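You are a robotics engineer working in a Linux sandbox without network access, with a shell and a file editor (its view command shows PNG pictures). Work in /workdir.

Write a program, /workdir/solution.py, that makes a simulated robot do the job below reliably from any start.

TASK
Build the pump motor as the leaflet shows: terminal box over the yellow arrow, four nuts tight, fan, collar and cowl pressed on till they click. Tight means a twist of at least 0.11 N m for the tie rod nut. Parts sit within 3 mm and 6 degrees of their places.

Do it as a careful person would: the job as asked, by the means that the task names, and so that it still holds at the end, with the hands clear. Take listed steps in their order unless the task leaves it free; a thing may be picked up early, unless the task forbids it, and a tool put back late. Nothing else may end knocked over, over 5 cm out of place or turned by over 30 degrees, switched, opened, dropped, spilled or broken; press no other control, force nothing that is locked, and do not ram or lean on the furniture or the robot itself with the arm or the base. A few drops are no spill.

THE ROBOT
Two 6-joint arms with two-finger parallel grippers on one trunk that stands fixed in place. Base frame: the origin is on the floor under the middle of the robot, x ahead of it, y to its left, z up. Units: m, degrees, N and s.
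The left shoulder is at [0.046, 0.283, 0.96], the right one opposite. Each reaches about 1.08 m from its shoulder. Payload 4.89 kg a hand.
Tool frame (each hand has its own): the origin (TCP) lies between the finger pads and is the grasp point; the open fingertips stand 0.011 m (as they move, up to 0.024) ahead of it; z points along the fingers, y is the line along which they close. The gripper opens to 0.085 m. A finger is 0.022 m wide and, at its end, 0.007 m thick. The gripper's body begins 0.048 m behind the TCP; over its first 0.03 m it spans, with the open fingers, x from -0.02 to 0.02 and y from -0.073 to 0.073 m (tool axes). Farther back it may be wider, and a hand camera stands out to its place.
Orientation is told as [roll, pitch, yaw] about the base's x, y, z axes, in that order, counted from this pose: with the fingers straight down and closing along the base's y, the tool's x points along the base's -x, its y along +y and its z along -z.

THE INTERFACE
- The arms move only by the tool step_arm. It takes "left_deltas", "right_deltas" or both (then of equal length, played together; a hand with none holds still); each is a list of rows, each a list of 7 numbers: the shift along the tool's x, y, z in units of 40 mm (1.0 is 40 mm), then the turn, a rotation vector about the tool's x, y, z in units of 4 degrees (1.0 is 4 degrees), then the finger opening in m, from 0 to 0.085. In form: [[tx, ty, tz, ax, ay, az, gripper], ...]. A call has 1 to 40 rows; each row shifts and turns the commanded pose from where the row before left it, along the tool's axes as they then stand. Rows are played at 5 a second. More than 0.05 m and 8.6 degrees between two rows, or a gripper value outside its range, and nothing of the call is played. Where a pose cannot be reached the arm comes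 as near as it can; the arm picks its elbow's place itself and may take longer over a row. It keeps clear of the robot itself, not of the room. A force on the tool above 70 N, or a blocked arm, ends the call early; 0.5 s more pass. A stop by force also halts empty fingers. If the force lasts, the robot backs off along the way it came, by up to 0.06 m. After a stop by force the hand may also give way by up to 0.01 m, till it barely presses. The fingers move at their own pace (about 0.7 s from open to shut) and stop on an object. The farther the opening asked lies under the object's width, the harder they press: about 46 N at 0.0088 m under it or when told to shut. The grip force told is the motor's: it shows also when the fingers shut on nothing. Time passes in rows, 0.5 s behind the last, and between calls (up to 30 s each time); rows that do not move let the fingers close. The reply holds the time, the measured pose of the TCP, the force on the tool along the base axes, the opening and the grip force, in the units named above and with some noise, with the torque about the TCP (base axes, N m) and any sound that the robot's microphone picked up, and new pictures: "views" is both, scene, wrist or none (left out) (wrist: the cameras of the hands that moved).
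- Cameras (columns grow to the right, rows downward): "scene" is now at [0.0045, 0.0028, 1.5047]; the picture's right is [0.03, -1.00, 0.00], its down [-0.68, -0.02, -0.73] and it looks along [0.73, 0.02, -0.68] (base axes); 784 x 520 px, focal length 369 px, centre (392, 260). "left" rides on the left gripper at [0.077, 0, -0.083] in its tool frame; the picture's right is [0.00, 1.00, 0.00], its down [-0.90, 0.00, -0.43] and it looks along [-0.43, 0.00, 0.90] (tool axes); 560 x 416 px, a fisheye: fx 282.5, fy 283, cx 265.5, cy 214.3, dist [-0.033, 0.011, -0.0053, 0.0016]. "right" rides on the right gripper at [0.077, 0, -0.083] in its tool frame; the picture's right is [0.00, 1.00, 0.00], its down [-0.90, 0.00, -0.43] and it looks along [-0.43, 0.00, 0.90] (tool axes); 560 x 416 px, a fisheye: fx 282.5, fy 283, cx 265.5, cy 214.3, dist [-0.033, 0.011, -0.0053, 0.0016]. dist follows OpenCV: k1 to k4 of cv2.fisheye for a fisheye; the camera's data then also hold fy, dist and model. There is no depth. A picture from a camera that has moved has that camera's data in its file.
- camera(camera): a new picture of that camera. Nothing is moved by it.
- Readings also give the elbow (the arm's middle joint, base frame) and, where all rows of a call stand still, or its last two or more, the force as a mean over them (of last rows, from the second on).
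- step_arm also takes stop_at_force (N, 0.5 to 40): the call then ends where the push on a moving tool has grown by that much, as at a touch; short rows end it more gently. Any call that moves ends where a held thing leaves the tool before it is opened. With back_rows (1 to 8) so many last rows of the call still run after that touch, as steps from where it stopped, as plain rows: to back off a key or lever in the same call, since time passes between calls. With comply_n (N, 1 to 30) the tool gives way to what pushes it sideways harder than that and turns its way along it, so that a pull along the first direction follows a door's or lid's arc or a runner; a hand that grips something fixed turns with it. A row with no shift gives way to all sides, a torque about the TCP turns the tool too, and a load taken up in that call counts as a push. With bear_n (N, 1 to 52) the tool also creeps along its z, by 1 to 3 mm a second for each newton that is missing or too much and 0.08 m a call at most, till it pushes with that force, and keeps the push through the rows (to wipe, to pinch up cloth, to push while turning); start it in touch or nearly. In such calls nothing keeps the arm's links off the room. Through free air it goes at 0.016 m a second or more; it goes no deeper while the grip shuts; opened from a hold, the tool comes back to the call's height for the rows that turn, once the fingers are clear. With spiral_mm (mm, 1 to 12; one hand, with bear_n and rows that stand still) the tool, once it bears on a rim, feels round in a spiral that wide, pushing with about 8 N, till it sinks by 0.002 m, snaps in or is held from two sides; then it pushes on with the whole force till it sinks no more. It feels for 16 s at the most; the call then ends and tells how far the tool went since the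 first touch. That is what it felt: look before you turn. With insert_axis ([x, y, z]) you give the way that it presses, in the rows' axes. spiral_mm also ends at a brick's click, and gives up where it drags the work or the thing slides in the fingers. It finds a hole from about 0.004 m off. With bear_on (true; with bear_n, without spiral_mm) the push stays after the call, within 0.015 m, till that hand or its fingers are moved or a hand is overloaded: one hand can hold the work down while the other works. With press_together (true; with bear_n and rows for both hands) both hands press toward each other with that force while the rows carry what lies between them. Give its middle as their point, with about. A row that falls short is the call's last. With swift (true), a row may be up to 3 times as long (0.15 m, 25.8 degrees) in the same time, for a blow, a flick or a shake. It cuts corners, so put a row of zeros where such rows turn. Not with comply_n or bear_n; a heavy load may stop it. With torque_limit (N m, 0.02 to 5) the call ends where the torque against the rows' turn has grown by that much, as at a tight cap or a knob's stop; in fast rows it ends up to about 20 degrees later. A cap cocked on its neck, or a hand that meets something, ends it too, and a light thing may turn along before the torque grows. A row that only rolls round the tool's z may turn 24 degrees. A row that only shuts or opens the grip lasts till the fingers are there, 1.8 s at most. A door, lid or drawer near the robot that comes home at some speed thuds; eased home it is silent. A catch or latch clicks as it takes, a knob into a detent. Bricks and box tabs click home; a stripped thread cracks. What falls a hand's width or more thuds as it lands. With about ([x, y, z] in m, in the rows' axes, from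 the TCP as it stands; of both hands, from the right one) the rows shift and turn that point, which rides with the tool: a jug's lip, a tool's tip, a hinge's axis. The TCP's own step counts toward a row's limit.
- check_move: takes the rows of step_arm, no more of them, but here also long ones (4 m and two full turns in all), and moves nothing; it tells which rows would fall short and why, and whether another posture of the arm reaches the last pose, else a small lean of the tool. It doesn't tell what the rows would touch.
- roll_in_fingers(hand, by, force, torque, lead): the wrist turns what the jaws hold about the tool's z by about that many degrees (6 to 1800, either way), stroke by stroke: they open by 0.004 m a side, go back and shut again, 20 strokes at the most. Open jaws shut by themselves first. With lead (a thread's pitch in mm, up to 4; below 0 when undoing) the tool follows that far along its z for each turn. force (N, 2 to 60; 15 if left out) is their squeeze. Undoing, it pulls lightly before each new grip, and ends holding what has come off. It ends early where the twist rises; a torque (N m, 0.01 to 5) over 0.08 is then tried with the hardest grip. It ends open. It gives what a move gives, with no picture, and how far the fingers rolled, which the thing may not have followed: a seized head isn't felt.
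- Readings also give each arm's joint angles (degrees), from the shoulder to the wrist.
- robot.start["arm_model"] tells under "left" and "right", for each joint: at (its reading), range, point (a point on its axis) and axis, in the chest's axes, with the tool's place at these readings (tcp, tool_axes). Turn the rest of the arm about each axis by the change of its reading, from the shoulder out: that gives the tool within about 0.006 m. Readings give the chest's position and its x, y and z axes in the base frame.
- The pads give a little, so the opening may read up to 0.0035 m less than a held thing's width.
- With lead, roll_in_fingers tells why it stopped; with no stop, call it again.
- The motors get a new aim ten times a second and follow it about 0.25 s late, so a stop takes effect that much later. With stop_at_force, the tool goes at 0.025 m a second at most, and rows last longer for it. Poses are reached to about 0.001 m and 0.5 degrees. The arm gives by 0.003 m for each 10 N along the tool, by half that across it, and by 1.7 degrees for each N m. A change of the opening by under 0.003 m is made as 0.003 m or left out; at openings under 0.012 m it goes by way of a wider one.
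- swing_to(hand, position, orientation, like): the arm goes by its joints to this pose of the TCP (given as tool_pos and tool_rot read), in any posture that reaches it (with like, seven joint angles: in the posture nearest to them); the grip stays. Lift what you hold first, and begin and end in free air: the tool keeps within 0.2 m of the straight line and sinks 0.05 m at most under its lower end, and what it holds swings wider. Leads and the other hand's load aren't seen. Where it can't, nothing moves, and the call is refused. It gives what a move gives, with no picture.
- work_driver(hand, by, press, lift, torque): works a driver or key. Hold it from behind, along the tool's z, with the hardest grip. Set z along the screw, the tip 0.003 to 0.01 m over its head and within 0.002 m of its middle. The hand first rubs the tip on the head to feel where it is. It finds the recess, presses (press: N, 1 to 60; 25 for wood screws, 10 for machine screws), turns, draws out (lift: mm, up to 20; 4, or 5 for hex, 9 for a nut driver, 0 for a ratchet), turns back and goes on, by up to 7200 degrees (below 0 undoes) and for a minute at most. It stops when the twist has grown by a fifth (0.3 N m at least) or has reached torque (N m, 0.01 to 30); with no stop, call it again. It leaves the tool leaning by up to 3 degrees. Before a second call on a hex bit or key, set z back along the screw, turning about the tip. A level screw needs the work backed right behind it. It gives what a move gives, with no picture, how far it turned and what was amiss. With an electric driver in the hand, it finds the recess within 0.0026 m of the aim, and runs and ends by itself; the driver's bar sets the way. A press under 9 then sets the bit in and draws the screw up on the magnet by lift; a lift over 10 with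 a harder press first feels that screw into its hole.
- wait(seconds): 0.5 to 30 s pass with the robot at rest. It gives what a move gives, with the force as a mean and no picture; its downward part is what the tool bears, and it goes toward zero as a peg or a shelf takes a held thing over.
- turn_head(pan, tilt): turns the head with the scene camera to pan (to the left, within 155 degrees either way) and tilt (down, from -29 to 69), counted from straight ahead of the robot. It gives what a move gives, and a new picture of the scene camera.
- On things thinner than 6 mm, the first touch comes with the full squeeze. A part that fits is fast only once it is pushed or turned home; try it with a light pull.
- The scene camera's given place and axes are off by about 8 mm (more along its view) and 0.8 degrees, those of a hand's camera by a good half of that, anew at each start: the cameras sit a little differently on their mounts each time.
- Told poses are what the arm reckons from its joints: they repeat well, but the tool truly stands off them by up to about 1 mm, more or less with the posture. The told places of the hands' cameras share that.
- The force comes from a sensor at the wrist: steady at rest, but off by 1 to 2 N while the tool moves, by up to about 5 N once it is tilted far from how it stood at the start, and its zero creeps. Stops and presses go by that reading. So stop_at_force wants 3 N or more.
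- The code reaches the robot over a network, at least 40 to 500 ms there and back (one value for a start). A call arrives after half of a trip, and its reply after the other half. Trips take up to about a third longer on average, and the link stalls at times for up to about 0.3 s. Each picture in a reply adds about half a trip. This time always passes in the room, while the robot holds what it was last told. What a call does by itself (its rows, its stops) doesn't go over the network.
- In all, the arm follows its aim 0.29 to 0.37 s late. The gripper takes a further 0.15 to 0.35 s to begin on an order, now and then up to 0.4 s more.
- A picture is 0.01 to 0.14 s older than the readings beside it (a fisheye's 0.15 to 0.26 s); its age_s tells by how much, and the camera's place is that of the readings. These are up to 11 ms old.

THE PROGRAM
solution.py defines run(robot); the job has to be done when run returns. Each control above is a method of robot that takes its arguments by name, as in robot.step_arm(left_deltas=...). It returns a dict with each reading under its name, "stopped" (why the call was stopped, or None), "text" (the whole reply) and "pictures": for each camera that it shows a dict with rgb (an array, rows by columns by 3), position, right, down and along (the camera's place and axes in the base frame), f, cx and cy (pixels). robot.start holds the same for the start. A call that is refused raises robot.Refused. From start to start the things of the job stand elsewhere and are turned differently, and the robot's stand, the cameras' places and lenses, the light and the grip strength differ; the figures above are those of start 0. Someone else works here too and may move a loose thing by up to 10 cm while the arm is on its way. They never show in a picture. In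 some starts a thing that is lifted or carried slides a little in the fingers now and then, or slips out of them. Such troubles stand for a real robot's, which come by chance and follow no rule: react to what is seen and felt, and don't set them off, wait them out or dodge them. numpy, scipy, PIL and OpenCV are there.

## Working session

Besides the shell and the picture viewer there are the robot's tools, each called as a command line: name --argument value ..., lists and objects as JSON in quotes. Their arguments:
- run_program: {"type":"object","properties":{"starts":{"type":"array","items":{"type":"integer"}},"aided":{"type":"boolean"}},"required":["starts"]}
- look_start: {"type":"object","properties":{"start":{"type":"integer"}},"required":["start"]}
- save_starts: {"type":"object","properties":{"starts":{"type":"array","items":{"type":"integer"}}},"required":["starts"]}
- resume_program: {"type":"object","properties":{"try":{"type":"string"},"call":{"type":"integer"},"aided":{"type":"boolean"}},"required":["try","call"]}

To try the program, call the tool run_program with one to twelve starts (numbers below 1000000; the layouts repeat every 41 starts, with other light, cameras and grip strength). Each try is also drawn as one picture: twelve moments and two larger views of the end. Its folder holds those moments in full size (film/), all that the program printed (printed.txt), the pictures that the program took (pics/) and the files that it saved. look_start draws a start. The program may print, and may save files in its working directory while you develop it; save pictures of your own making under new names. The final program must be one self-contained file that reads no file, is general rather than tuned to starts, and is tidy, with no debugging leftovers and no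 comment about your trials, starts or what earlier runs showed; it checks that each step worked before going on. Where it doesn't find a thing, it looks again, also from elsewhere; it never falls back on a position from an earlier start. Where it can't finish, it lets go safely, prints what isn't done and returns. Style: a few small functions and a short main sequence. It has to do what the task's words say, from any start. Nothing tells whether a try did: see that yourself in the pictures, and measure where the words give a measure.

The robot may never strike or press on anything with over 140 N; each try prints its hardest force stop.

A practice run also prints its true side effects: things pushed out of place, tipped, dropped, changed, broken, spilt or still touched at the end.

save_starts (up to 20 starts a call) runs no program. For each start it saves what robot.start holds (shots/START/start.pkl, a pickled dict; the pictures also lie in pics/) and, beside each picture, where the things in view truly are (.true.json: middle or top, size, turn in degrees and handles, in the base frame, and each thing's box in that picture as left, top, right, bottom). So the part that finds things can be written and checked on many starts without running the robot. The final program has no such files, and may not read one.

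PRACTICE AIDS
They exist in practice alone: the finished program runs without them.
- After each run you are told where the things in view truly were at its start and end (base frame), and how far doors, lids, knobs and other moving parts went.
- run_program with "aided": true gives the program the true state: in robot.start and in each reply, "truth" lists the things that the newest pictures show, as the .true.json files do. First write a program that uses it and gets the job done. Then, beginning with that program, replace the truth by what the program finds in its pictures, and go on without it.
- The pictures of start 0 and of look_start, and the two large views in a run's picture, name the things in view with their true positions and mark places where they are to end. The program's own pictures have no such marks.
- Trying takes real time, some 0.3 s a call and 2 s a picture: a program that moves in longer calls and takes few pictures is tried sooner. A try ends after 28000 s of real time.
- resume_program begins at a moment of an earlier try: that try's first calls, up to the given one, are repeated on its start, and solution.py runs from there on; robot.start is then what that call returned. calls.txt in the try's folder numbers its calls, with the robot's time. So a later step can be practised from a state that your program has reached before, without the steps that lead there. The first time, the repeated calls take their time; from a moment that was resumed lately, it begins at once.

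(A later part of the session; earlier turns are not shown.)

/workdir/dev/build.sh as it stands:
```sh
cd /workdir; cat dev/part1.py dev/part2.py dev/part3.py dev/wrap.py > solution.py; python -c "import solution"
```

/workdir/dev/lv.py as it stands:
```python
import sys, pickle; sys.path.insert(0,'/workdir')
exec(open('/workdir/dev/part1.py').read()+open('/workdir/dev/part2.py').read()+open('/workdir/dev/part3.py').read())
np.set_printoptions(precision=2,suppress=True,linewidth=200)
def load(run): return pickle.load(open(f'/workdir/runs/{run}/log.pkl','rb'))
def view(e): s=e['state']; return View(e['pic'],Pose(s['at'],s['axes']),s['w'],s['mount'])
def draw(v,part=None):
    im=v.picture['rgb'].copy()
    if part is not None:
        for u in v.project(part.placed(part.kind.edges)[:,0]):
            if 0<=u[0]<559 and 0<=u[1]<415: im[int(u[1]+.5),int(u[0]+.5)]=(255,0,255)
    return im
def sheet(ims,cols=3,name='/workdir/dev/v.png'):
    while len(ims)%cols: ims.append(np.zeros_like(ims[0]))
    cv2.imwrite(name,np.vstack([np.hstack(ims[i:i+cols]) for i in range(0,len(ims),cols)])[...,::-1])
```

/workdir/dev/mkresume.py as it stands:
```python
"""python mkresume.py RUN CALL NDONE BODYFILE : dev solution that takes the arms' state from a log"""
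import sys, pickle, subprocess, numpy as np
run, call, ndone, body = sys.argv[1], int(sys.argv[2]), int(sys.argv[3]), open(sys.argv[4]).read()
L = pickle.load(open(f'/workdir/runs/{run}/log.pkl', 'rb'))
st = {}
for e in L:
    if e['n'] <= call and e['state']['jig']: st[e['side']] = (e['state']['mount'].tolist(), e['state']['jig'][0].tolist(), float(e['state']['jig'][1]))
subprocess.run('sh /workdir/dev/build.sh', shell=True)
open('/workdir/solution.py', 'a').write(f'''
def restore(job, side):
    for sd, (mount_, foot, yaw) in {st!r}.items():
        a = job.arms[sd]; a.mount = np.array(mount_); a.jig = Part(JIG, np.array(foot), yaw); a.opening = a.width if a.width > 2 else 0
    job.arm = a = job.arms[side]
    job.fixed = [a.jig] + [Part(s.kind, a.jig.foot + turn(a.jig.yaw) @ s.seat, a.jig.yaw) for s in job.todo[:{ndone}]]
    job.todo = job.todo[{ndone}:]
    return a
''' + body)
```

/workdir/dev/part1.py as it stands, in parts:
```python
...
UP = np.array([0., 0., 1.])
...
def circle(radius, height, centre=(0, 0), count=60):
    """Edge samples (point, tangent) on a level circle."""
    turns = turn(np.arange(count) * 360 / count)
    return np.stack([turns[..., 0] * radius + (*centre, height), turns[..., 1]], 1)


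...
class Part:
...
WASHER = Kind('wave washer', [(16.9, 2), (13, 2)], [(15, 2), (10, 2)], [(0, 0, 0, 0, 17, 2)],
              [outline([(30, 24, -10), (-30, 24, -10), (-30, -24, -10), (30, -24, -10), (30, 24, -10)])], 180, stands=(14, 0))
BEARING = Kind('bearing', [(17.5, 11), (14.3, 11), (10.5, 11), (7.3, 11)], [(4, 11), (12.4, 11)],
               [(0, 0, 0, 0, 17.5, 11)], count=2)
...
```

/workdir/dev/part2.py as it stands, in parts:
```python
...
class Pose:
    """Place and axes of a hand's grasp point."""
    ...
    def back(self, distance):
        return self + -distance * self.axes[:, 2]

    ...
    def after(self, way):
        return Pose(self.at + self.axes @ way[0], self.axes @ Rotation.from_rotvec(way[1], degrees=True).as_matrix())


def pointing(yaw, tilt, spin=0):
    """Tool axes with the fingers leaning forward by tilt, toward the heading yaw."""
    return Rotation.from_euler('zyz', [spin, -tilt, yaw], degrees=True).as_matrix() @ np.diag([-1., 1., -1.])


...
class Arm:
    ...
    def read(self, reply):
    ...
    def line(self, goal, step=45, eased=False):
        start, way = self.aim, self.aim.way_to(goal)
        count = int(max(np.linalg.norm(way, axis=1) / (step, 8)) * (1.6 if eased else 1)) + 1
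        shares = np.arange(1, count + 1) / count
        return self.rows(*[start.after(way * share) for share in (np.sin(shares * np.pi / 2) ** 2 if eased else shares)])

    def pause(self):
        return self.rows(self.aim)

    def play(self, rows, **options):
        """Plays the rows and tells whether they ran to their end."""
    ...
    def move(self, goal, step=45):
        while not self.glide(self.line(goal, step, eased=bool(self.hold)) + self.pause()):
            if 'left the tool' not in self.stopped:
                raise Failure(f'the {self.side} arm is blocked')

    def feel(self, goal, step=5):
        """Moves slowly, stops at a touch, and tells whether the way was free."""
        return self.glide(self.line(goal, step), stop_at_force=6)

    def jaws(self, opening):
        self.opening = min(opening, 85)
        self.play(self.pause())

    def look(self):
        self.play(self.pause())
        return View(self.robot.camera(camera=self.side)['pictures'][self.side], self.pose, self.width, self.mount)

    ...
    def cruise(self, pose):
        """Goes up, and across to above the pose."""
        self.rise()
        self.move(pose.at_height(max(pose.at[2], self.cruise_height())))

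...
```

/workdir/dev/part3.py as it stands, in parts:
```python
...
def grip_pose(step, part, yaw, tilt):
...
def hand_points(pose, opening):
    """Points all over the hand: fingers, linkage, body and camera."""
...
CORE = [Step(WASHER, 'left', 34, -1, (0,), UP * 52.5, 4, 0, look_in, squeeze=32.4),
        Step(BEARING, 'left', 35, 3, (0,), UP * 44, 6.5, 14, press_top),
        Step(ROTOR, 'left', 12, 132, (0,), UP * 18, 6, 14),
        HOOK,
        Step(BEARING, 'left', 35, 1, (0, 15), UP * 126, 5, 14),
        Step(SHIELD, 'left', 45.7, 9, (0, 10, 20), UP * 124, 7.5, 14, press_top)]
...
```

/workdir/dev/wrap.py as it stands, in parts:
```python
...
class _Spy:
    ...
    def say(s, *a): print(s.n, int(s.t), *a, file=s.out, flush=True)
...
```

run_program --starts '[13,14,17,18]' --aided true

```text
start 13: the program ran to its end; ended at 753 s after 368 calls; force stops 1, the hardest at 70 N; side effects: none; picture: runs/045_start13/film.png
truly, at the start (base frame, m): wave washer middle [0.73, 0.37, 0.755], turned -90.0 degrees; orange-sealed bearing middle [0.798, 0.176, 0.745], turned -62.0 degrees; orange-sealed bearing middle [0.629, 0.184, 0.745], turned -112.0 degrees; motor rotor middle [0.87, 0.24, 0.825], turned -90.0 degrees; upright stator housing middle [0.913, -0.144, 0.778], turned -134.0 degrees; rear end shield middle [0.939, 0.386, 0.749], turned -76.0 degrees; cooling fan middle [0.828, -0.345, 0.751], turned -110.0 degrees; fan collar middle [0.636, -0.25, 0.744], turned -98.0 degrees; fan cowl middle [1.007, -0.299, 0.765], turned -97.0 degrees; nut driver middle [0.67, 0.024, 0.755], turned -65.0 degrees
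truly, at the end (base frame, m): wave washer middle [0.751, 0.317, 0.741], turned -87.0 degrees; orange-sealed bearing middle [0.798, 0.176, 0.745], turned -62.0 degrees; orange-sealed bearing middle [0.629, 0.184, 0.745], turned -112.0 degrees; motor rotor middle [0.87, 0.24, 0.825], turned -90.0 degrees; upright stator housing middle [0.913, -0.144, 0.778], turned -134.0 degrees; rear end shield middle [0.939, 0.386, 0.749], turned -76.0 degrees; tie rod nut middle [0.771, -0.087, 0.745], turned -91.0 degrees; tie rod nut middle [0.763, -0.149, 0.745], turned -46.0 degrees; tie rod nut middle [0.858, -0.268, 0.745], turned -66.0 degrees; tie rod nut middle [0.726, -0.258, 0.745], turned -46.0 degrees; cooling fan middle [0.828, -0.345, 0.751], turned -110.0 degrees; fan collar middle [0.636, -0.25, 0.744], turned -98.0 degrees; fan cowl middle [1.007, -0.299, 0.765], turned -97.0 degrees
Looking again: the wave washer slipped out.
Not done: the wave washer could not be fitted. Still to fit: wave washer, bearing, rotor, stator housing, bearing, rear end shield, nut, nut, nut, nut, fan, collar, cowl

start 14: the program ran to its end; ended at 720 s after 324 calls; force stops 0; side effects: none; picture: runs/045_start14/film.png
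truly, at the start (base frame, m): wave washer middle [0.73, 0.37, 0.755], turned -90.0 degrees; orange-sealed bearing middle [0.743, 0.09, 0.745], turned -101.0 degrees; orange-sealed bearing middle [0.842, 0.351, 0.745], turned -114.0 degrees; motor rotor middle [0.87, 0.24, 0.825], turned -90.0 degrees; upright stator housing middle [0.872, -0.127, 0.778], turned -117.0 degrees; rear end shield middle [1.007, 0.321, 0.749], turned -56.0 degrees; tie rod nut middle [0.689, -0.053, 0.745], turned -117.0 degrees; tie rod nut middle [0.63, -0.154, 0.745], turned -34.0 degrees; cooling fan middle [0.888, -0.339, 0.751], turned -93.0 degrees; fan collar middle [0.702, -0.363, 0.744], turned -123.0 degrees; fan cowl middle [1.011, -0.333, 0.765], turned -78.0 degrees; nut driver middle [0.65, 0.122, 0.755], turned -79.0 degrees
truly, at the end (base frame, m): wave washer middle [0.747, 0.321, 0.741], turned -89.0 degrees; orange-sealed bearing middle [0.743, 0.09, 0.745], turned -101.0 degrees; orange-sealed bearing middle [0.842, 0.351, 0.745], turned -114.0 degrees; motor rotor middle [0.87, 0.24, 0.825], turned -90.0 degrees; upright stator housing middle [0.872, -0.127, 0.778], turned -117.0 degrees; rear end shield middle [1.007, 0.321, 0.749], turned -56.0 degrees; tie rod nut middle [0.689, -0.053, 0.745], turned -117.0 degrees; tie rod nut middle [0.731, -0.044, 0.745], turned -88.0 degrees; tie rod nut middle [0.63, -0.154, 0.745], turned -34.0 degrees; cooling fan middle [0.888, -0.339, 0.751], turned -93.0 degrees; fan collar middle [0.702, -0.363, 0.744], turned -123.0 degrees; fan cowl middle [1.011, -0.333, 0.765], turned -78.0 degrees; nut driver middle [0.65, 0.122, 0.755], turned -79.0 degrees
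Looking again: the wave washer slipped out.
Looking again: the wave washer slipped out.
Not done: the wave washer could not be fitted. Still to fit: wave washer, bearing, rotor, stator housing, bearing, rear end shield, nut, nut, nut, nut, fan, collar, cowl

start 17: the program ran to its end; ended at 738 s after 418 calls; force stops 0; side effects: none; picture: runs/045_start17/film.png
truly, at the start (base frame, m): wave washer middle [0.73, 0.37, 0.755], turned -90.0 degrees; orange-sealed bearing middle [0.729, 0.171, 0.745], turned -105.0 degrees; orange-sealed bearing middle [0.798, 0.18, 0.745], turned -91.0 degrees; motor rotor middle [0.87, 0.24, 0.825], turned -90.0 degrees; upright stator housing middle [0.936, -0.112, 0.778], turned -131.0 degrees; rear end shield middle [0.823, 0.418, 0.749], turned -80.0 degrees; tie rod nut middle [0.727, -0.067, 0.745], turned -96.0 degrees; tie rod nut middle [0.696, -0.118, 0.745], turned -84.0 degrees; tie rod nut middle [0.768, -0.097, 0.745], turned -64.0 degrees; tie rod nut middle [0.754, -0.143, 0.745], turned -61.0 degrees; cooling fan middle [0.866, -0.274, 0.751], turned -121.0 degrees; fan collar middle [0.664, -0.271, 0.744], turned -59.0 degrees; fan cowl middle [0.993, -0.34, 0.765], turned -87.0 degrees; nut driver middle [0.646, 0.128, 0.755], turned -93.0 degrees
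truly, at the end (base frame, m): orange-sealed bearing middle [0.814, 0.139, 0.745], turned -88.0 degrees; motor rotor middle [0.85, 0.04, 0.838], turned -77.0 degrees; upright stator housing middle [0.838, 0.04, 0.83], turned -90.0 degrees; rear end shield middle [0.823, 0.418, 0.749], turned -80.0 degrees; tie rod nut middle [0.727, -0.067, 0.745], turned -96.0 degrees; tie rod nut middle [0.696, -0.118, 0.745], turned -84.0 degrees; cooling fan middle [0.866, -0.274, 0.751], turned -121.0 degrees; fan collar middle [0.664, -0.271, 0.744], turned -59.0 degrees; fan cowl middle [0.993, -0.34, 0.765], turned -87.0 degrees; nut driver middle [0.646, 0.128, 0.755], turned -93.0 degrees
Looking again: the wave washer slipped out.
Looking again: the bearing slipped out.
Looking again: the bearing slipped out.
Not done: the bearing could not be fitted. Still to fit: bearing, rear end shield, nut, nut, nut, nut, fan, collar, cowl

start 18: the program ran to its end; ended at 603 s after 311 calls; force stops 0; side effects: none; picture: runs/045_start18/film.png
truly, at the start (base frame, m): wave washer middle [0.73, 0.37, 0.755], turned -90.0 degrees; orange-sealed bearing middle [0.686, 0.21, 0.745], turned -63.0 degrees; orange-sealed bearing middle [0.707, 0.299, 0.745], turned -62.0 degrees; motor rotor middle [0.87, 0.24, 0.825], turned -90.0 degrees; upright stator housing middle [0.951, -0.101, 0.778], turned -130.0 degrees; rear end shield middle [0.965, 0.336, 0.749], turned -90.0 degrees; tie rod nut middle [0.669, -0.102, 0.745], turned -102.0 degrees; cooling fan middle [0.906, -0.339, 0.751], turned -78.0 degrees; fan collar middle [0.715, -0.345, 0.744], turned -108.0 degrees; fan cowl middle [1.036, -0.294, 0.765], turned -103.0 degrees; nut driver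 middle [0.727, 0.036, 0.755], turned -95.0 degrees
truly, at the end (base frame, m): wave washer middle [0.753, 0.317, 0.741], turned -85.0 degrees; orange-sealed bearing middle [0.686, 0.21, 0.745], turned -63.0 degrees; orange-sealed bearing middle [0.707, 0.299, 0.745], turned -62.0 degrees; motor rotor middle [0.87, 0.24, 0.825], turned -90.0 degrees; upright stator housing middle [0.951, -0.101, 0.778], turned -130.0 degrees; rear end shield middle [0.965, 0.336, 0.749], turned -90.0 degrees; tie rod nut middle [0.669, -0.102, 0.745], turned -102.0 degrees; cooling fan middle [0.906, -0.339, 0.751], turned -78.0 degrees; fan collar middle [0.715, -0.345, 0.744], turned -108.0 degrees; fan cowl middle [1.036, -0.294, 0.765], turned -103.0 degrees
Looking again: the wave washer slipped out.
Looking again: the wave washer slipped out.
Looking again: the wave washer slipped out.
Looking again: the wave washer slipped out.
Looking again: the wave washer slipped out.
Not done: the wave washer could not be fitted. Still to fit: wave washer, bearing, rotor, stator housing, bearing, rear end shield, nut, nut, nut, nut, fan, collar, cowl
```

```bash
cd /workdir; for s in 13 14 17 18; do echo == $s; grep -v "survey\|MOVED\|HEARD\|lowered\|pushed\|gripped" runs/045_start$s/notes.txt | cut -c1-130 | sed -n '3,45p'; done
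```

```text
== 13
77 140 INJECT 0.15 wave w true (748 321 939) d (-0.1 0.4 0.4) y-89 t0  w33.6 F(0 -1 -0)
79 143 INJECT did not drop wave w true (750 317 740) d (1.9 -3.5 -198.5) y-84 t0  w32.4 F(0 -1 -0)
90 168 washer [-2.  1.  0.] 0.44   w42.3 F(1 -0 -0)
94 174 washer [2. 0. 0.] 0.56   w42.3 F(1 -1 -1)
131 254 washer [-2.  0.  0.] 0.46   w42.3 F(0 -1 -0)
135 260 washer [2. 0. 0.] 0.48   w42.3 F(1 -1 -0)
160 312   STOP stopped in row 1 (left hand): the force on the tool passed its limit at 70 N (the readings are from after the stop)
172 341 washer [-2.  1.  0.] 0.45   w41.6 F(1 -1 -0)
176 347 washer [2. 0. 0.] 0.51   w41.6 F(0 -1 -0)
202 400 SLIP wave w true (748 317 740) d (-0.1 -0.3 -16.2) y-85 t0  w32.0 F(1 -1 -0)
239 481 washer [-2.  1.  0.] 0.46   w42.3 F(1 -1 -0)
243 488 washer [2. 0. 0.] 0.49   w42.3 F(1 -1 -1)
280 568 washer [-2. -1.  0.] 0.46   w42.3 F(1 -1 -0)
284 574 washer [2. 0. 0.] 0.50   w42.3 F(1 -1 -0)
309 627   STOP stopped in row 1 (left hand): the held thing left the tool; the commanded pose is now the measured one
321 655 washer [-2.  1.  0.] 0.47   w42.1 F(1 -1 -0)
325 661 washer [2. 0. 0.] 0.52   w42.1 F(1 -1 -0)
362 741 washer [-2.  0.  0.] 0.44   w42.3 F(1 -1 -1)
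366 747 washer [2. 0. 0.] 0.53   w42.3 F(1 -1 -1)
== 14
77 154 INJECT 0.15 wave w true (748 320 939) d (0.7 -0.3 0.7) y-89 t0  w33.9 F(0 -1 0)
79 157 SLIP wave w true (748 321 740) d (0.7 0.7 -198.4) y-86 t0  w32.5 F(0 -0 0)
115 240 washer [2. 2. 0.] 0.40   w42.3 F(0 -1 0)
119 247 washer [-2.  2.  0.] 0.38   w42.3 F(0 -0 0)
156 334 washer [2. 2. 0.] 0.42   w42.3 F(1 -1 0)
160 340 washer [2. 2. 0.] 0.49   w42.3 F(-0 -1 1)
187 402 miss (array([749., 321., 739.]), -83)   w42.0 F(0 -1 -0)
224 489 washer [-2.  1.  0.] 0.43   w42.3 F(0 -1 -0)
228 496 washer [2. 2. 0.] 0.42   w42.3 F(0 -1 -0)
254 556 SLIP wave w true (749 321 740) d (-0.4 1.1 -17.8) y-88 t0  w31.9 F(-0 -1 0)
291 646 washer [-2. -2.  0.] 0.44   w42.3 F(0 -1 -0)
295 652 washer [2. 2. 0.] 0.44   w42.3 F(1 -1 0)
320 709   STOP stopped in row 1 (left hand): the held thing left the tool; the commanded pose is now the measured one
322 713 miss (array([749., 321., 739.]), 82)   w42.0 F(1 -0 0)
== 17
77 128   STOP stopped in row 4 (left hand): the held thing left the tool; the commanded pose is now the measured one
77 128 SLIP wave w true (766 316 740) d (1.8 42.5 -198.4) y33 t180  w31.9 F(-0 0 -0)
113 198 washer [0. 1. 0.] 0.79   w42.4 F(-0 0 -0)
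127 223 INJECT -100 bearin true (729 171 860) d (0.1 0.4 1.2) y-105 t0  w34.8 F(-0 -0 -1)
129 226 SLIP bearin true (729 171 740) d (0.1 0.4 -118.8) y-104 t0  w0.0 F(-0 -0 -0)
181 320 pressed bearin true (850 40 784) d (0.3 0.4 -8.7) y-84 t0 togo (0.1 0.6 -0.2) w13.7 F(-0 -0 1)
247 442 INJECT 0.3 bearin true (814 138 937) d (0.5 -0.4 0.8) y-90 t0  w34.8 F(-0 0 -0)
249 445 SLIP bearin true (850 40 784) d (36.4 -98.6 -152.3) y-84 t0  w0.0 F(-0 0 0)
272 483 touch 15.3   w47.1 F(-0 0 2)
272 483 miss (array([814., 138., 739.]), -81)   w47.1 F(-0 0 2)
296 524 touch 15.4   w47.1 F(-0 -0 1)
296 524 miss (array([814., 138., 739.]), -81)   w47.1 F(-0 -0 1)
320 566 touch 15.3   w47.1 F(0 -0 1)
320 566 miss (array([814., 138., 739.]), -81)   w47.1 F(0 -0 1)
344 606 touch 15.6   w47.1 F(-0 0 1)
344 606 miss (array([814., 138., 738.]), -81)   w47.1 F(-0 0 1)
368 648 touch 15.4   w47.1 F(-0 -0 0)
368 648 miss (array([814., 138., 738.]), -81)   w47.1 F(-0 -0 0)
392 688 touch 15.0   w47.1 F(-0 -0 2)
392 688 miss (array([814., 138., 738.]), -81)   w47.1 F(-0 -0 2)
416 732 touch 15.2   w47.1 F(0 -0 1)
416 732 miss (array([814., 138., 739.]), -81)   w47.1 F(0 -0 1)
== 18
77 132 INJECT 0.15 wave w true (748 320 938) d (0.2 -0.4 0.3) y-89 t1  w33.9 F(-0 0 -0)
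79 135 SLIP wave w true (748 320 740) d (0.4 -0.4 -197.5) y-87 t0  w32.0 F(-0 0 -0)
104 184 SLIP wave w true (749 319 740) d (0.8 -0.5 -18.1) y-86 t0  w32.0 F(-0 -0 -0)
141 260 washer [-2. -2.  0.] 0.37   w42.4 F(-1 -0 -1)
145 266 washer [2. 2. 0.] 0.39   w42.4 F(-0 -0 -1)
171 316 SLIP wave w true (751 319 740) d (1.5 0.5 -18.0) y-86 t0  w32.0 F(-0 -0 -0)
201 385 SLIP wave w true (751 318 740) d (-99.1 278.1 -62.8) y-85 t0  w32.0 F(-1 -0 0)
238 460 washer [-2.  2.  0.] 0.36   w42.4 F(-1 -0 -1)
242 465 washer [2. 2. 0.] 0.39   w42.4 F(-1 -0 -1)
279 542 washer [-2. -2.  0.] 0.38   w42.4 F(-1 -0 -1)
283 547 washer [-2. -2.  0.] 0.38   w42.4 F(-1 0 -1)
309 597 SLIP wave w true (753 317 740) d (1.2 -0.2 -17.8) y-85 t0  w32.0 F(-1 0 -1)
```

```bash
cd /workdir; sed -n '/^15[0-9] /,/^17[0-9] /p' runs/045_start13/notes.txt | cut -c1-200; grep "gripped\|touch" runs/045_start1[348]/notes.txt | cut -c1-150; cd dev; cat > t7.py <<'EOF'
from lv import *
L=[e for e in load('045_start17') if e['where'][-2]=='inspect']
e=L[-1]; print(e['state']['at'],e['state']['axes'])
ims=[L[-2]['pic']['rgb'],L[-1]['pic']['rgb']]
import glob
f=sorted(glob.glob('/workdir/runs/045_start17/film/*')); print(f)
L=[e for e in load('045_start13') if e['where'][-2]=='inspect' and 140<e['n']<170]
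ims+=[e['pic']['rgb'] for e in L[:2]]
sheet(ims,2)
EOF
python t7.py
```

```text
runs/045_start13/notes.txt:74 133 gripped tilt 0 wave w true (730 370 754) d (0.4 0.6 0.1) y-90 t0  w33.6 F(0 -1 1)
runs/045_start13/notes.txt:119 225 gripped tilt 0 wave w true (750 317 740) d (0.0 -0.5 0.5) y-85 t0  w33.1 F(1 -1 4)
runs/045_start13/notes.txt:160 312 gripped tilt 0 wave w true (748 317 740) d (-1.4 -0.3 0.7) y-85 t5  w32.9 F(-1 -1 6)
runs/045_start13/notes.txt:201 398 gripped tilt 0 wave w true (748 317 740) d (-0.1 -0.2 1.0) y-85 t0  w33.6 F(-1 -1 5)
runs/045_start13/notes.txt:227 453 gripped tilt 0 wave w true (750 317 740) d (0.5 -0.6 0.3) y-85 t1  w33.1 F(2 -1 3)
runs/045_start13/notes.txt:268 540 gripped tilt 0 wave w true (750 317 740) d (0.6 -0.3 0.4) y-85 t1  w33.1 F(1 -1 3)
runs/045_start13/notes.txt:309 627 gripped tilt 0 wave w true (750 317 740) d (-0.3 -0.2 0.3) y-85 t1  w33.1 F(0 -1 5)
runs/045_start13/notes.txt:350 712 gripped tilt 0 wave w true (751 317 740) d (0.6 -0.4 0.7) y-85 t0  w33.6 F(1 -1 3)
runs/045_start14/notes.txt:74 146 gripped tilt 0 wave w true (730 370 754) d (0.1 0.1 0.6) y-90 t0  w33.9 F(1 -1 0)
runs/045_start14/notes.txt:103 210 gripped tilt 0 wave w true (748 321 740) d (-0.1 -0.2 0.8) y-86 t0  w33.6 F(0 -1 5)
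runs/045_start14/notes.txt:144 303 gripped tilt 0 wave w true (749 321 740) d (-0.5 -0.3 -0.1) y-87 t0  w32.8 F(0 -1 3)
runs/045_start14/notes.txt:212 459 gripped tilt 0 wave w true (750 321 740) d (0.3 0.7 0.3) y-87 t0  w33.6 F(-0 -0 3)
runs/045_start14/notes.txt:253 554 gripped tilt 0 wave w true (749 321 740) d (-0.5 0.9 0.2) y-88 t0  w33.6 F(0 -1 4)
runs/045_start14/notes.txt:279 615 gripped tilt 0 wave w true (749 321 740) d (-0.1 0.7 0.4) y-88 t0  w32.8 F(-1 -1 5)
runs/045_start18/notes.txt:74 125 gripped tilt 0 wave w true (730 370 754) d (0.4 0.1 -0.2) y-90 t0  w33.9 F(-1 0 0)
runs/045_start18/notes.txt:103 182 gripped tilt 0 wave w true (749 320 740) d (0.6 0.7 -0.2) y-86 t0  w33.3 F(-1 0 3)
runs/045_start18/notes.txt:129 234 gripped tilt 0 wave w true (750 319 740) d (0.7 -0.0 0.5) y-86 t0  w33.6 F(-1 -0 5)
runs/045_start18/notes.txt:170 314 gripped tilt 0 wave w true (750 319 740) d (0.1 0.4 0.1) y-86 t1  w33.3 F(-1 -0 3)
runs/045_start18/notes.txt:196 367 gripped tilt 0 wave w true (751 318 740) d (0.6 -0.5 0.3) y-86 t0  w33.6 F(-1 -0 3)
runs/045_start18/notes.txt:226 433 gripped tilt 0 wave w true (751 318 740) d (0.4 -0.2 0.4) y-85 t0  w33.6 F(-1 -0 2)
runs/045_start18/notes.txt:267 515 gripped tilt 0 wave w true (752 318 740) d (0.6 0.2 0.3) y-85 t0  w33.3 F(-1 0 3)
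runs/045_start18/notes.txt:308 596 gripped tilt 0 wave w true (753 317 740) d (0.7 -0.4 0.2) y-85 t1  w33.3 F(-0 -0 2)
[813.9 137.6 807.5] [[-0.17  0.99 -0.  ]
 [ 0.99  0.17 -0.  ]
 [-0.   -0.01 -1.  ]]
['/workdir/runs/045_start17/film/00_0s.png', '/workdir/runs/045_start17/film/01_25s.png', '/workdir/runs/045_start17/film/02_66s.png', '/workdir/runs/045_start17/film/03_103s.png', '/workdir/runs/045_start17/film/04_138s.png', '/workdir/runs/045_start17/film/05_189s.png', '/workdir/runs/045_start17/film/06_250s.png', '/workdir/runs/045_start17/film/07_323s.png', '/workdir/runs/045_start17/film/08_401s.png', '/workdir/runs/045_start17/film/09_507s.png', '/workdir/runs/045_start17/film/10_631s.png', '/workdir/runs/045_start17/film/11_738s.png']
```

View /workdir/dev/v.png

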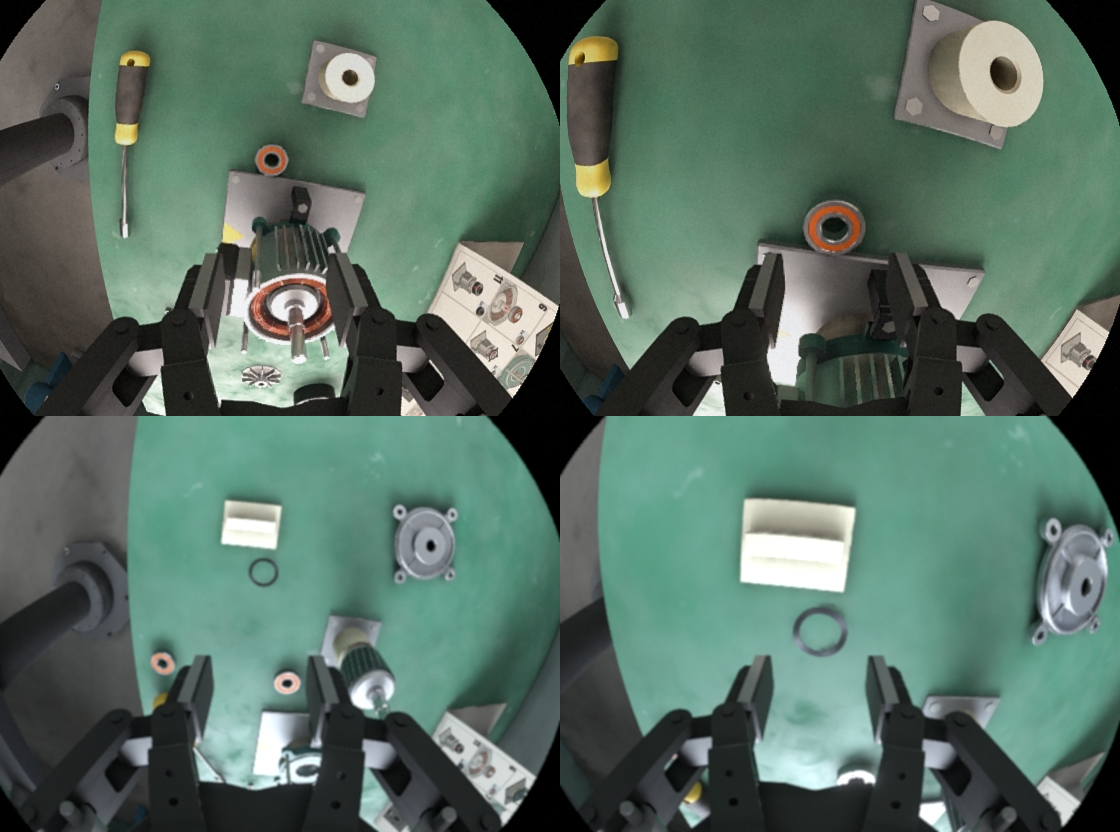

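```bash
cd /workdir/dev; cat > t8.py <<'EOF'
import cv2, numpy as np
a=cv2.imread('/workdir/runs/045_start17/film/09_507s.png'); print(a.shape)
b=cv2.imread('/workdir/runs/045_start17/film/10_631s.png')
cv2.imwrite('/workdir/dev/v.png',np.hstack([a,b]))
EOF
python t8.py; sed -n 268,273p ../runs/045_start17/calls.txt
```

```text
(400, 640, 3)
268 479.1 s step_arm
269 480.0 s step_arm
270 480.1 s camera
271 481.8 s step_arm
272 483.9 s step_arm
273 486.5 s step_arm
```

View /workdir/dev/v.png

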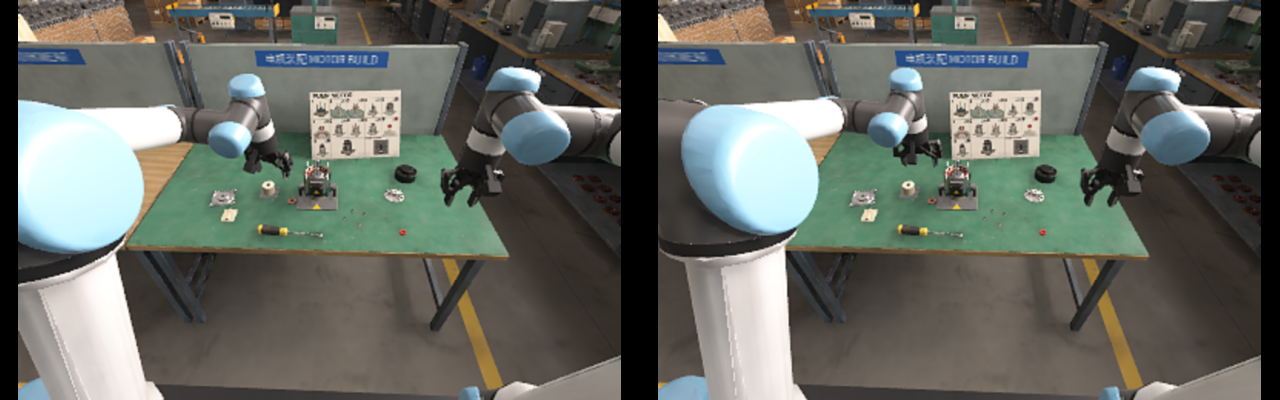

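```bash
cd /workdir/dev; cat > t8.py <<'EOF'
from lv import *
ims=[]
for s in (0,4):
  d=pickle.load(open(f'/workdir/shots/{s}/start.pkl','rb')); p=d['pictures']['scene']
  for side in ('left','right'):
    axes=Rotation.from_euler('xyz',d[side+'_tool_rot'],degrees=True).as_matrix()@pointing(0,0)
    pose=Pose(1000*np.array(d[side+'_tool_pos']),axes)
    P=(hand_points(pose,85)-1000*np.array(p['position']))@np.array([p['right'],p['down'],p['along']]).T
    u=P[:,:2]/P[:,2:]*p['f']+(p['cx'],p['cy'])
    c=u.mean(0).astype(int); x0,y0=c[0]-75,c[1]-110
    im=cv2.resize(p['rgb'][y0:y0+180,x0:x0+150],None,fx=2.5,fy=2.5,interpolation=cv2.INTER_CUBIC); im=(255*(im/255.)**.6).astype(np.uint8)
    ims.append(im.copy())
    for q in (u-(x0,y0))*2.5: cv2.circle(im,tuple(q.astype(int)),0,(255,0,255))
    ims.append(im)
sheet(ims,4)
EOF
python t8.py
```

```text
(no output)
```

View /workdir/dev/v.png

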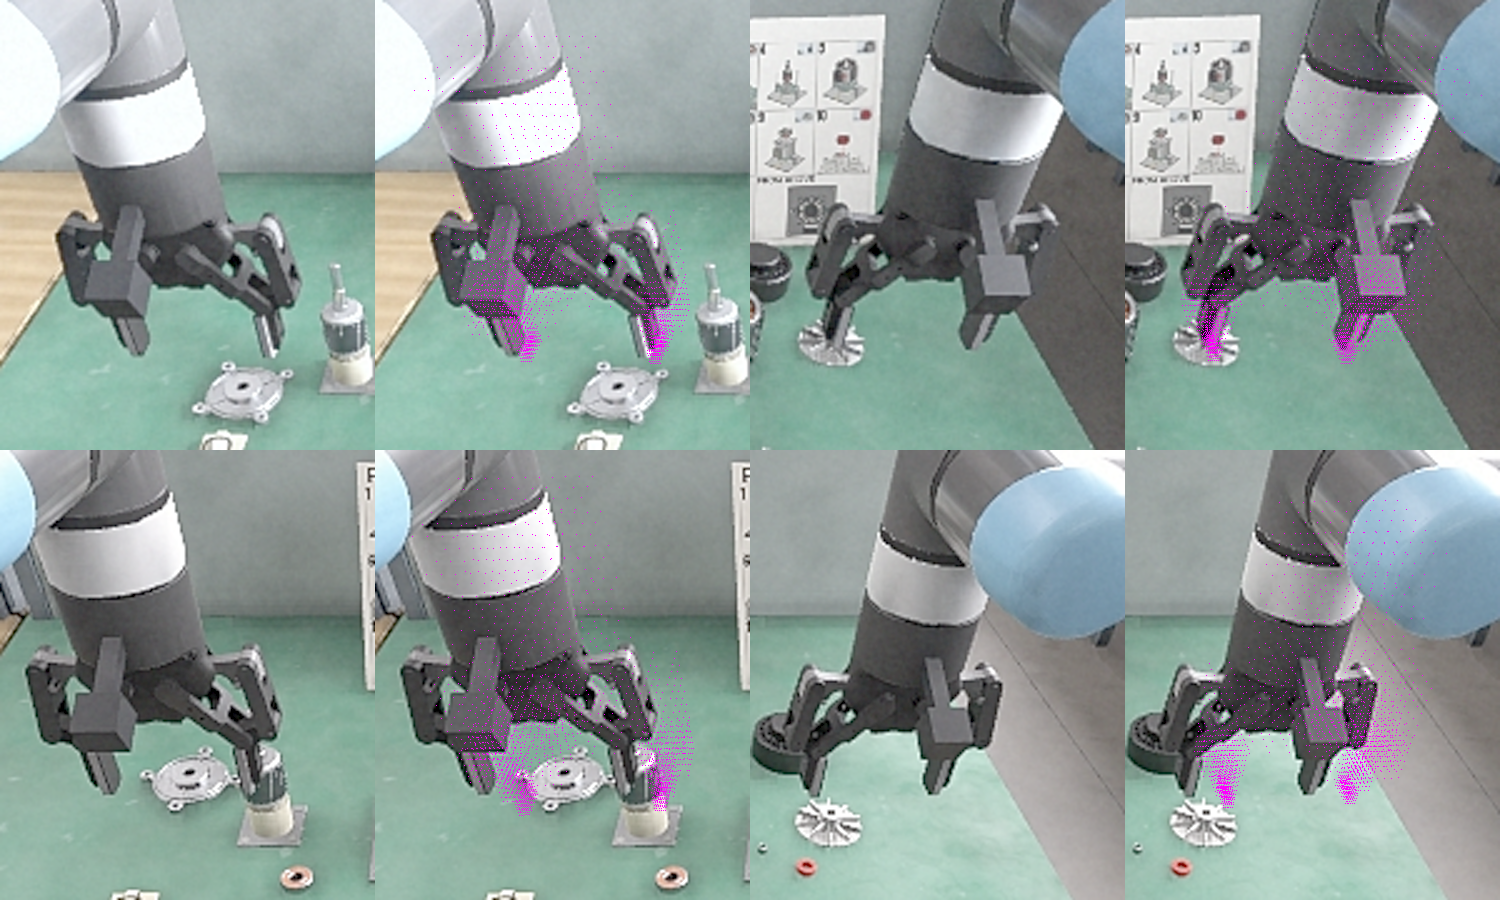

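```bash
cd /workdir/dev; cp b1.py b_washer.py; cat > b1.py <<'EOF'
def build(job):
    arm = restore(job, 'left')
    arm.opening = 47
    for yaw in (-81, -60, -100):
        pose = grip_pose(CORE[4], Part(BEARING, np.array([814, 138, 739.])), yaw, 0)
        arm.move(pose.back(60))
        arm.read(arm.robot.wait(seconds=1)); f0, t0 = arm.force.copy(), np.array(arm.torque)
        arm.feel(pose, 3)
        at = arm.pose.at.copy()
        if arm.stopped: arm.play(arm.line(arm.pose + UP * -4) + arm.pause())
        arm.read(arm.robot.wait(seconds=1)); f, t = arm.force - f0, np.array(arm.torque) - t0
        arm.robot.say(yaw, 'at', at.round(1), 'togo', (at - pose.at).round(1), 'F', f.round(1), 'T', t.round(2), 'line', (np.cross(f, t) / (f @ f) * 1000).round())
        arm.move(pose.back(60))
EOF
python mkresume.py 045_start17 271 4 b1.py
```

```text
(no output)
```

resume_program --try "045_start17" --call 271 --aided true

```text
start 17: the program ran to its end; ended at 522 s after 19 calls; force stops 0; side effects: none; picture: runs/046_start17/film.png
truly, at the start (base frame, m): wave washer middle [0.73, 0.37, 0.755], turned -90.0 degrees; orange-sealed bearing middle [0.729, 0.171, 0.745], turned -105.0 degrees; orange-sealed bearing middle [0.798, 0.18, 0.745], turned -91.0 degrees; motor rotor middle [0.87, 0.24, 0.825], turned -90.0 degrees; upright stator housing middle [0.936, -0.112, 0.778], turned -131.0 degrees; rear end shield middle [0.823, 0.418, 0.749], turned -80.0 degrees; tie rod nut middle [0.727, -0.067, 0.745], turned -96.0 degrees; tie rod nut middle [0.696, -0.118, 0.745], turned -84.0 degrees; tie rod nut middle [0.768, -0.097, 0.745], turned -64.0 degrees; tie rod nut middle [0.754, -0.143, 0.745], turned -61.0 degrees;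 cooling fan middle [0.866, -0.274, 0.751], turned -121.0 degrees; fan collar middle [0.664, -0.271, 0.744], turned -59.0 degrees; fan cowl middle [0.993, -0.34, 0.765], turned -87.0 degrees; nut driver middle [0.646, 0.128, 0.755], turned -93.0 degrees
truly, at the end (base frame, m): wave washer middle [0.85, 0.04, 0.783], turned 85.0 degrees; orange-sealed bearing middle [0.85, 0.04, 0.789], turned -84.0 degrees; orange-sealed bearing middle [0.814, 0.139, 0.745], turned -88.0 degrees; motor rotor middle [0.85, 0.04, 0.838], turned -77.0 degrees; upright stator housing middle [0.838, 0.04, 0.83], turned -90.0 degrees; rear end shield middle [0.823, 0.418, 0.749], turned -80.0 degrees; tie rod nut middle [0.727, -0.067, 0.745], turned -96.0 degrees; tie rod nut middle [0.696, -0.118, 0.745], turned -84.0 degrees; tie rod nut middle [0.768, -0.097, 0.745], turned -64.0 degrees; tie rod nut middle [0.754, -0.143, 0.745], turned -61.0 degrees; cooling fan middle [0.866, -0.274, 0.751], turned -121.0 degrees; fan collar middle [0.664, -0.271, 0.744], turned -59.0 degrees; fan cowl middle [0.993, -0.34, 0.765], turned -87.0 degrees; nut driver middle [0.646, 0.128, 0.755], turned -93.0 degrees
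Done: the motor is built.
```

```bash
cd /workdir/dev; cut -c1-220 ../runs/046_start17/notes.txt; sed -e 's/for press, squeeze, tilt in .*/for press, squeeze, tilt in ((0, 33.4, -83), (0, 33, -83), (2.5, 33.4, -83), (2.5, 33, -83), (0, 33.7, -83), (5, 33.4, -83), (0, 32.4, -83), (1, 33.4, -83), (1, 33.7, -83), (5, 33, -83), (1, 34, -83), (1, 33.2, -83)):/' -e 's/Part(WASHER, foot), 0, tilt)/Part(WASHER, foot), tilt, 0)/' b_washer.py > b1.py; python mkresume.py 045_start18 92 0 b1.py
```

```text
5 491 -81 at [814.2 138.2 777.5] togo [ 0.2  0.2 14.7] F [-0.5 -0.8  7.3] T [-0.25 -0.17  0.02] line [ 23. -34.  -2.]
11 503 -60 at [814.8 137.5 777.8] togo [ 0.8 -0.5 15. ] F [ 1.4 -1.8  7.2] T [-0.21  0.    0.04] line [ -1. -27.  -7.]
16 514 -100 at [813.8 138.5 762.7] togo [-0.2  0.5 -0.1] F [ 0.3 -0.1  0.4] T [0.04 0.06 0.02] line [-94.  36.  80.]
```

resume_program --try "045_start18" --call 92 --aided true

```text
start 18: the program ran to its end; ended at 419 s after 172 calls; force stops 0; side effects: none; picture: runs/047_start18/film.png
truly, at the start (base frame, m): wave washer middle [0.73, 0.37, 0.755], turned -90.0 degrees; orange-sealed bearing middle [0.686, 0.21, 0.745], turned -63.0 degrees; orange-sealed bearing middle [0.707, 0.299, 0.745], turned -62.0 degrees; motor rotor middle [0.87, 0.24, 0.825], turned -90.0 degrees; upright stator housing middle [0.951, -0.101, 0.778], turned -130.0 degrees; rear end shield middle [0.965, 0.336, 0.749], turned -90.0 degrees; tie rod nut middle [0.669, -0.102, 0.745], turned -102.0 degrees; cooling fan middle [0.906, -0.339, 0.751], turned -78.0 degrees; fan collar middle [0.715, -0.345, 0.744], turned -108.0 degrees; fan cowl middle [1.036, -0.294, 0.765], turned -103.0 degrees; nut driver middle [0.727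, 0.036, 0.755], turned -95.0 degrees
truly, at the end (base frame, m): wave washer middle [0.759, 0.32, 0.741], turned -88.0 degrees; orange-sealed bearing middle [0.686, 0.21, 0.745], turned -63.0 degrees; orange-sealed bearing middle [0.702, 0.295, 0.745], turned -60.0 degrees; motor rotor middle [0.87, 0.24, 0.825], turned -90.0 degrees; upright stator housing middle [0.951, -0.101, 0.778], turned -130.0 degrees; rear end shield middle [0.965, 0.336, 0.749], turned -90.0 degrees; tie rod nut middle [0.669, -0.102, 0.745], turned -102.0 degrees; cooling fan middle [0.906, -0.339, 0.751], turned -78.0 degrees; fan collar middle [0.715, -0.345, 0.744], turned -108.0 degrees; fan cowl middle [1.036, -0.294, 0.765], turned -103.0 degrees
Done: the motor is built.
```

```bash
cd /workdir; cut -c1-220 runs/047_start18/notes.txt
```

```text
13 170 VAR 0 33.4 -83 touch 9.5 F 0.3 0.5 w 33.3 -> 33.3 (array([748., 320., 740.]), 0)
27 192 VAR 0 33 -83 touch -1.2 F 0.7 2.3 w 33.6 -> 33.3 (array([748., 320., 740.]), 0)
38 210   STOP stopped in row 8 (left hand): the held thing left the tool; the commanded pose is now the measured one
41 213 VAR 2.5 33.4 -83 touch -1.2 F 6.5 8.6 w 33.6 -> 32.3 (array([748., 320., 740.]), 0)
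51 230   STOP stopped in row 1 (left hand): the held thing left the tool; the commanded pose is now the measured one
55 235 VAR 2.5 33 -83 touch -1.3 F 6.4 9.9 w 32.8 -> 32.8 (array([751., 320., 740.]), 0)
69 257 VAR 0 33.7 -83 touch -1.2 F 0.3 2.6 w 33.6 -> 33.6 (array([751., 320., 740.]), 0)
80 275   STOP stopped in row 11 (left hand): the held thing left the tool; the commanded pose is now the measured one
83 278 VAR 5 33.4 -83 touch -1.0 F 10.2 13.0 w 33.6 -> 32.8 (array([751., 320., 740.]), 0)
94 295   STOP stopped in row 1 (left hand): the held thing left the tool; the commanded pose is now the measured one
97 298 VAR 0 32.4 -83 touch -1.0 F 0.7 3.6 w 24.0 -> 32.3 (array([756., 321., 740.]), 0)
111 319 VAR 1 33.4 -83 touch -1.4 F 2.5 5.6 w 33.6 -> 33.6 (array([756., 321., 768.]), 0)
125 342 VAR 1 33.7 -83 touch -1.2 F 2.5 5.7 w 33.6 -> 32.3 (array([757., 320., 740.]), 0)
135 358   STOP stopped in row 1 (left hand): the held thing left the tool; the commanded pose is now the measured one
139 364 VAR 5 33 -83 touch -1.0 F 10.4 12.5 w 32.3 -> 31.7 (array([759., 321., 740.]), 0)
150 383   STOP stopped in row 8 (left hand): the held thing left the tool; the commanded pose is now the measured one
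153 386 VAR 1 34 -83 touch -1.1 F 2.4 5.7 w 33.3 -> 34.4 (array([759., 321., 740.]), 0)
167 407 VAR 1 33.2 -83 touch -1.3 F 2.3 5.0 w 33.6 -> 33.6 (array([759., 321., 768.]), 0)
```

```bash
cd /workdir/dev; cat > b1.py <<'EOF'
def build(job):
    arm = restore(job, 'left')
    step = CORE[0]
    def true():
        arm.look()
        o = [o for o in arm.robot.truth if o['name'] == 'wave washer'][0]
        return np.r_[o['centre'][:2], o['foot_top_z'][0]] * 1000, o['tilt']
    arm.jaws(46)
    for press, squeeze, roll in ((1, 33, 0), (1, 32, 0), (1, 33, 0.7), (1, 33, -0.7), (1, 32, 0.7), (1, 32, -0.7), (1, 33, 1.5), (1, 33, -1.5), (1, 32, 0), (1, 33, 0), (1, 32.5, 0.7), (1, 32.5, -0.7)):
        foot, _ = true()
        pose = grip_pose(replace(step, tips=0), Part(WASHER, foot), -83, 0).after(np.array([[0, 0, 0], [roll, 0, 0]]))
        arm.cruise(pose + UP * 30) if arm.aim.at[2] > 850 else None
        arm.move(pose + UP * 12); arm.jaws(squeeze + 6.4); arm.move(pose + UP * 5)
        arm.read(arm.robot.wait(seconds=1)); t0 = np.array(arm.torque)
        arm.feel(pose + UP * -6, 1)
        touch = arm.pose.at[2] - pose.at[2]
        arm.play(arm.line(arm.pose + UP * -press) + arm.pause())
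        arm.jaws(squeeze + 3.2)
        arm.read(arm.robot.wait(seconds=1)); f = arm.force.copy(); t = (np.array(arm.torque) - t0) @ pose.axes[:, 0]
        arm.jaws(squeeze)
        w = arm.width; g = arm.force.copy()
        arm.play(arm.line(arm.pose + UP * 20, 5, True) + arm.pause())
        arm.play(arm.line(arm.pose + UP * 10, 5) + arm.pause())
        arm.robot.say('VAR', press, squeeze, roll, 'touch %.1f F %.1f %.1f T %.2f w %.1f -> %.1f' % (touch, f[2], g[2], t, w, arm.width), true())
        arm.feel(pose + UP * 2, 3); arm.jaws(46); arm.move(pose + UP * 40)
EOF
python mkresume.py 045_start18 92 0 b1.py; grep -n "squeeze\|WASHER" v1/part*.py v1/*.py 2>/dev/null | head
```

```text
v1/part1.py:70:WASHER = Kind('wave washer', [(16.9, 2), (13, 2)], [(15, 2), (10, 2)], [(0, 0, 30, 24, 0, 2)],
v1/part3.py:15:    squeeze: float = 0  # opening asked for while it is held
v1/part3.py:59:    if step.kind in (STATOR, WASHER, NUT):
v1/part3.py:118:    arm.jaws(step.squeeze)
v1/part3.py:245:    if step.kind is WASHER:
v1/part3.py:253:    elif step.kind is not WASHER:
v1/part3.py:326:STEPS = [Step(WASHER, 'left', 34, -1, (0,), 42, 2.5, 32),
v1/part1.py:70:WASHER = Kind('wave washer', [(16.9, 2), (13, 2)], [(15, 2), (10, 2)], [(0, 0, 30, 24, 0, 2)],
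v1/part3.py:15:    squeeze: float = 0  # opening asked for while it is held
v1/part3.py:59:    if step.kind in (STATOR, WASHER, NUT):
```

resume_program --try "045_start18" --call 92 --aided true

```text
start 18: the program ran to its end; ended at 465 s after 220 calls; force stops 0; side effects: none; picture: runs/048_start18/film.png
truly, at the start (base frame, m): wave washer middle [0.73, 0.37, 0.755], turned -90.0 degrees; orange-sealed bearing middle [0.686, 0.21, 0.745], turned -63.0 degrees; orange-sealed bearing middle [0.707, 0.299, 0.745], turned -62.0 degrees; motor rotor middle [0.87, 0.24, 0.825], turned -90.0 degrees; upright stator housing middle [0.951, -0.101, 0.778], turned -130.0 degrees; rear end shield middle [0.965, 0.336, 0.749], turned -90.0 degrees; tie rod nut middle [0.669, -0.102, 0.745], turned -102.0 degrees; cooling fan middle [0.906, -0.339, 0.751], turned -78.0 degrees; fan collar middle [0.715, -0.345, 0.744], turned -108.0 degrees; fan cowl middle [1.036, -0.294, 0.765], turned -103.0 degrees; nut driver middle [0.727, 0.036, 0.755], turned -95.0 degrees
truly, at the end (base frame, m): wave washer middle [0.766, 0.322, 0.741], turned -89.0 degrees; orange-sealed bearing middle [0.686, 0.21, 0.745], turned -63.0 degrees; orange-sealed bearing middle [0.702, 0.295, 0.745], turned -62.0 degrees; motor rotor middle [0.87, 0.24, 0.825], turned -90.0 degrees; upright stator housing middle [0.951, -0.101, 0.778], turned -130.0 degrees; rear end shield middle [0.965, 0.336, 0.749], turned -90.0 degrees; tie rod nut middle [0.669, -0.102, 0.745], turned -102.0 degrees; cooling fan middle [0.906, -0.339, 0.751], turned -78.0 degrees; fan collar middle [0.715, -0.345, 0.744], turned -108.0 degrees; fan cowl middle [1.036, -0.294,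 0.765], turned -103.0 degrees
Done: the motor is built.
```

```bash
cd /workdir; cut -c1-220 runs/048_start18/notes.txt
```

```text
17 175 VAR 1 33 0 touch 4.4 F 1.8 0.6 T 0.01 w 33.3 -> 33.3 (array([748., 320., 740.]), 0)
32 197   STOP stopped in row 3 (left hand): the held thing left the tool; the commanded pose is now the measured one
35 200 VAR 1 32 0 touch -0.1 F 3.5 4.7 T -0.04 w 33.6 -> 31.7 (array([752., 320., 740.]), 0)
53 225 VAR 1 33 0.7 touch 0.1 F 2.9 3.8 T -0.08 w 33.6 -> 32.8 (array([752., 320., 740.]), 0)
71 250 VAR 1 33 -0.7 touch -0.1 F 5.4 5.5 T 0.14 w 33.6 -> 33.3 (array([752., 321., 740.]), 0)
85 271   STOP stopped in row 1 (left hand): the held thing left the tool; the commanded pose is now the measured one
89 276 VAR 1 32 0.7 touch 0.3 F 3.3 6.1 T -0.11 w 31.7 -> 31.7 (array([750., 320., 740.]), 0)
104 298   STOP stopped in row 1 (left hand): the held thing left the tool; the commanded pose is now the measured one
107 301 VAR 1 32 -0.7 touch -0.1 F 4.7 7.1 T 0.05 w 27.2 -> 31.7 (array([755., 321., 740.]), 0)
125 325 VAR 1 33 1.5 touch 0.6 F 3.4 4.3 T -0.04 w 33.3 -> 33.3 (array([754., 321., 740.]), 0)
143 351 VAR 1 33 -1.5 touch 0.3 F 3.8 5.5 T 0.09 w 33.6 -> 33.3 (array([754., 321., 740.]), 0)
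157 373   STOP stopped in row 1 (left hand): the held thing left the tool; the commanded pose is now the measured one
161 377 VAR 1 32 0 touch -0.2 F 3.5 5.9 T 0.11 w 31.7 -> 31.7 (array([759., 321., 740.]), 0)
176 400   STOP stopped in row 5 (left hand): the held thing left the tool; the commanded pose is now the measured one
179 402 VAR 1 33 0 touch -0.2 F 3.8 5.0 T -0.05 w 33.6 -> 31.7 (array([760., 321., 740.]), 0)
193 423   STOP stopped in row 1 (left hand): the held thing left the tool; the commanded pose is now the measured one
197 428 VAR 1 32.5 0.7 touch 0.1 F 2.7 4.9 T -0.12 w 33.3 -> 32.8 (array([765., 322., 740.]), 0)
215 454 VAR 1 32.5 -0.7 touch -0.1 F 3.3 3.6 T 0.12 w 33.3 -> 32.3 (array([765., 322., 740.]), 0)
```

```bash
cd /workdir/dev; sed -e 's/for press, squeeze, tilt in .*/for press, squeeze, tilt in [(0.5, 32.5, y) for y in (-83, -60, -40, -20, 0, 20, 40, 60, 90, -83, -45, 0, 45, 90)]:/' -e 's/Part(WASHER, foot), 0, tilt)/Part(WASHER, foot), tilt, 0)/' -e 's/arm.move(pose + UP \* 12)/arm.move(pose + UP * 40); arm.move(pose + UP * 12)/' b_washer.py > b1.py; python mkresume.py 042_start17 92 0 b1.py
```

```text
(no output)
```

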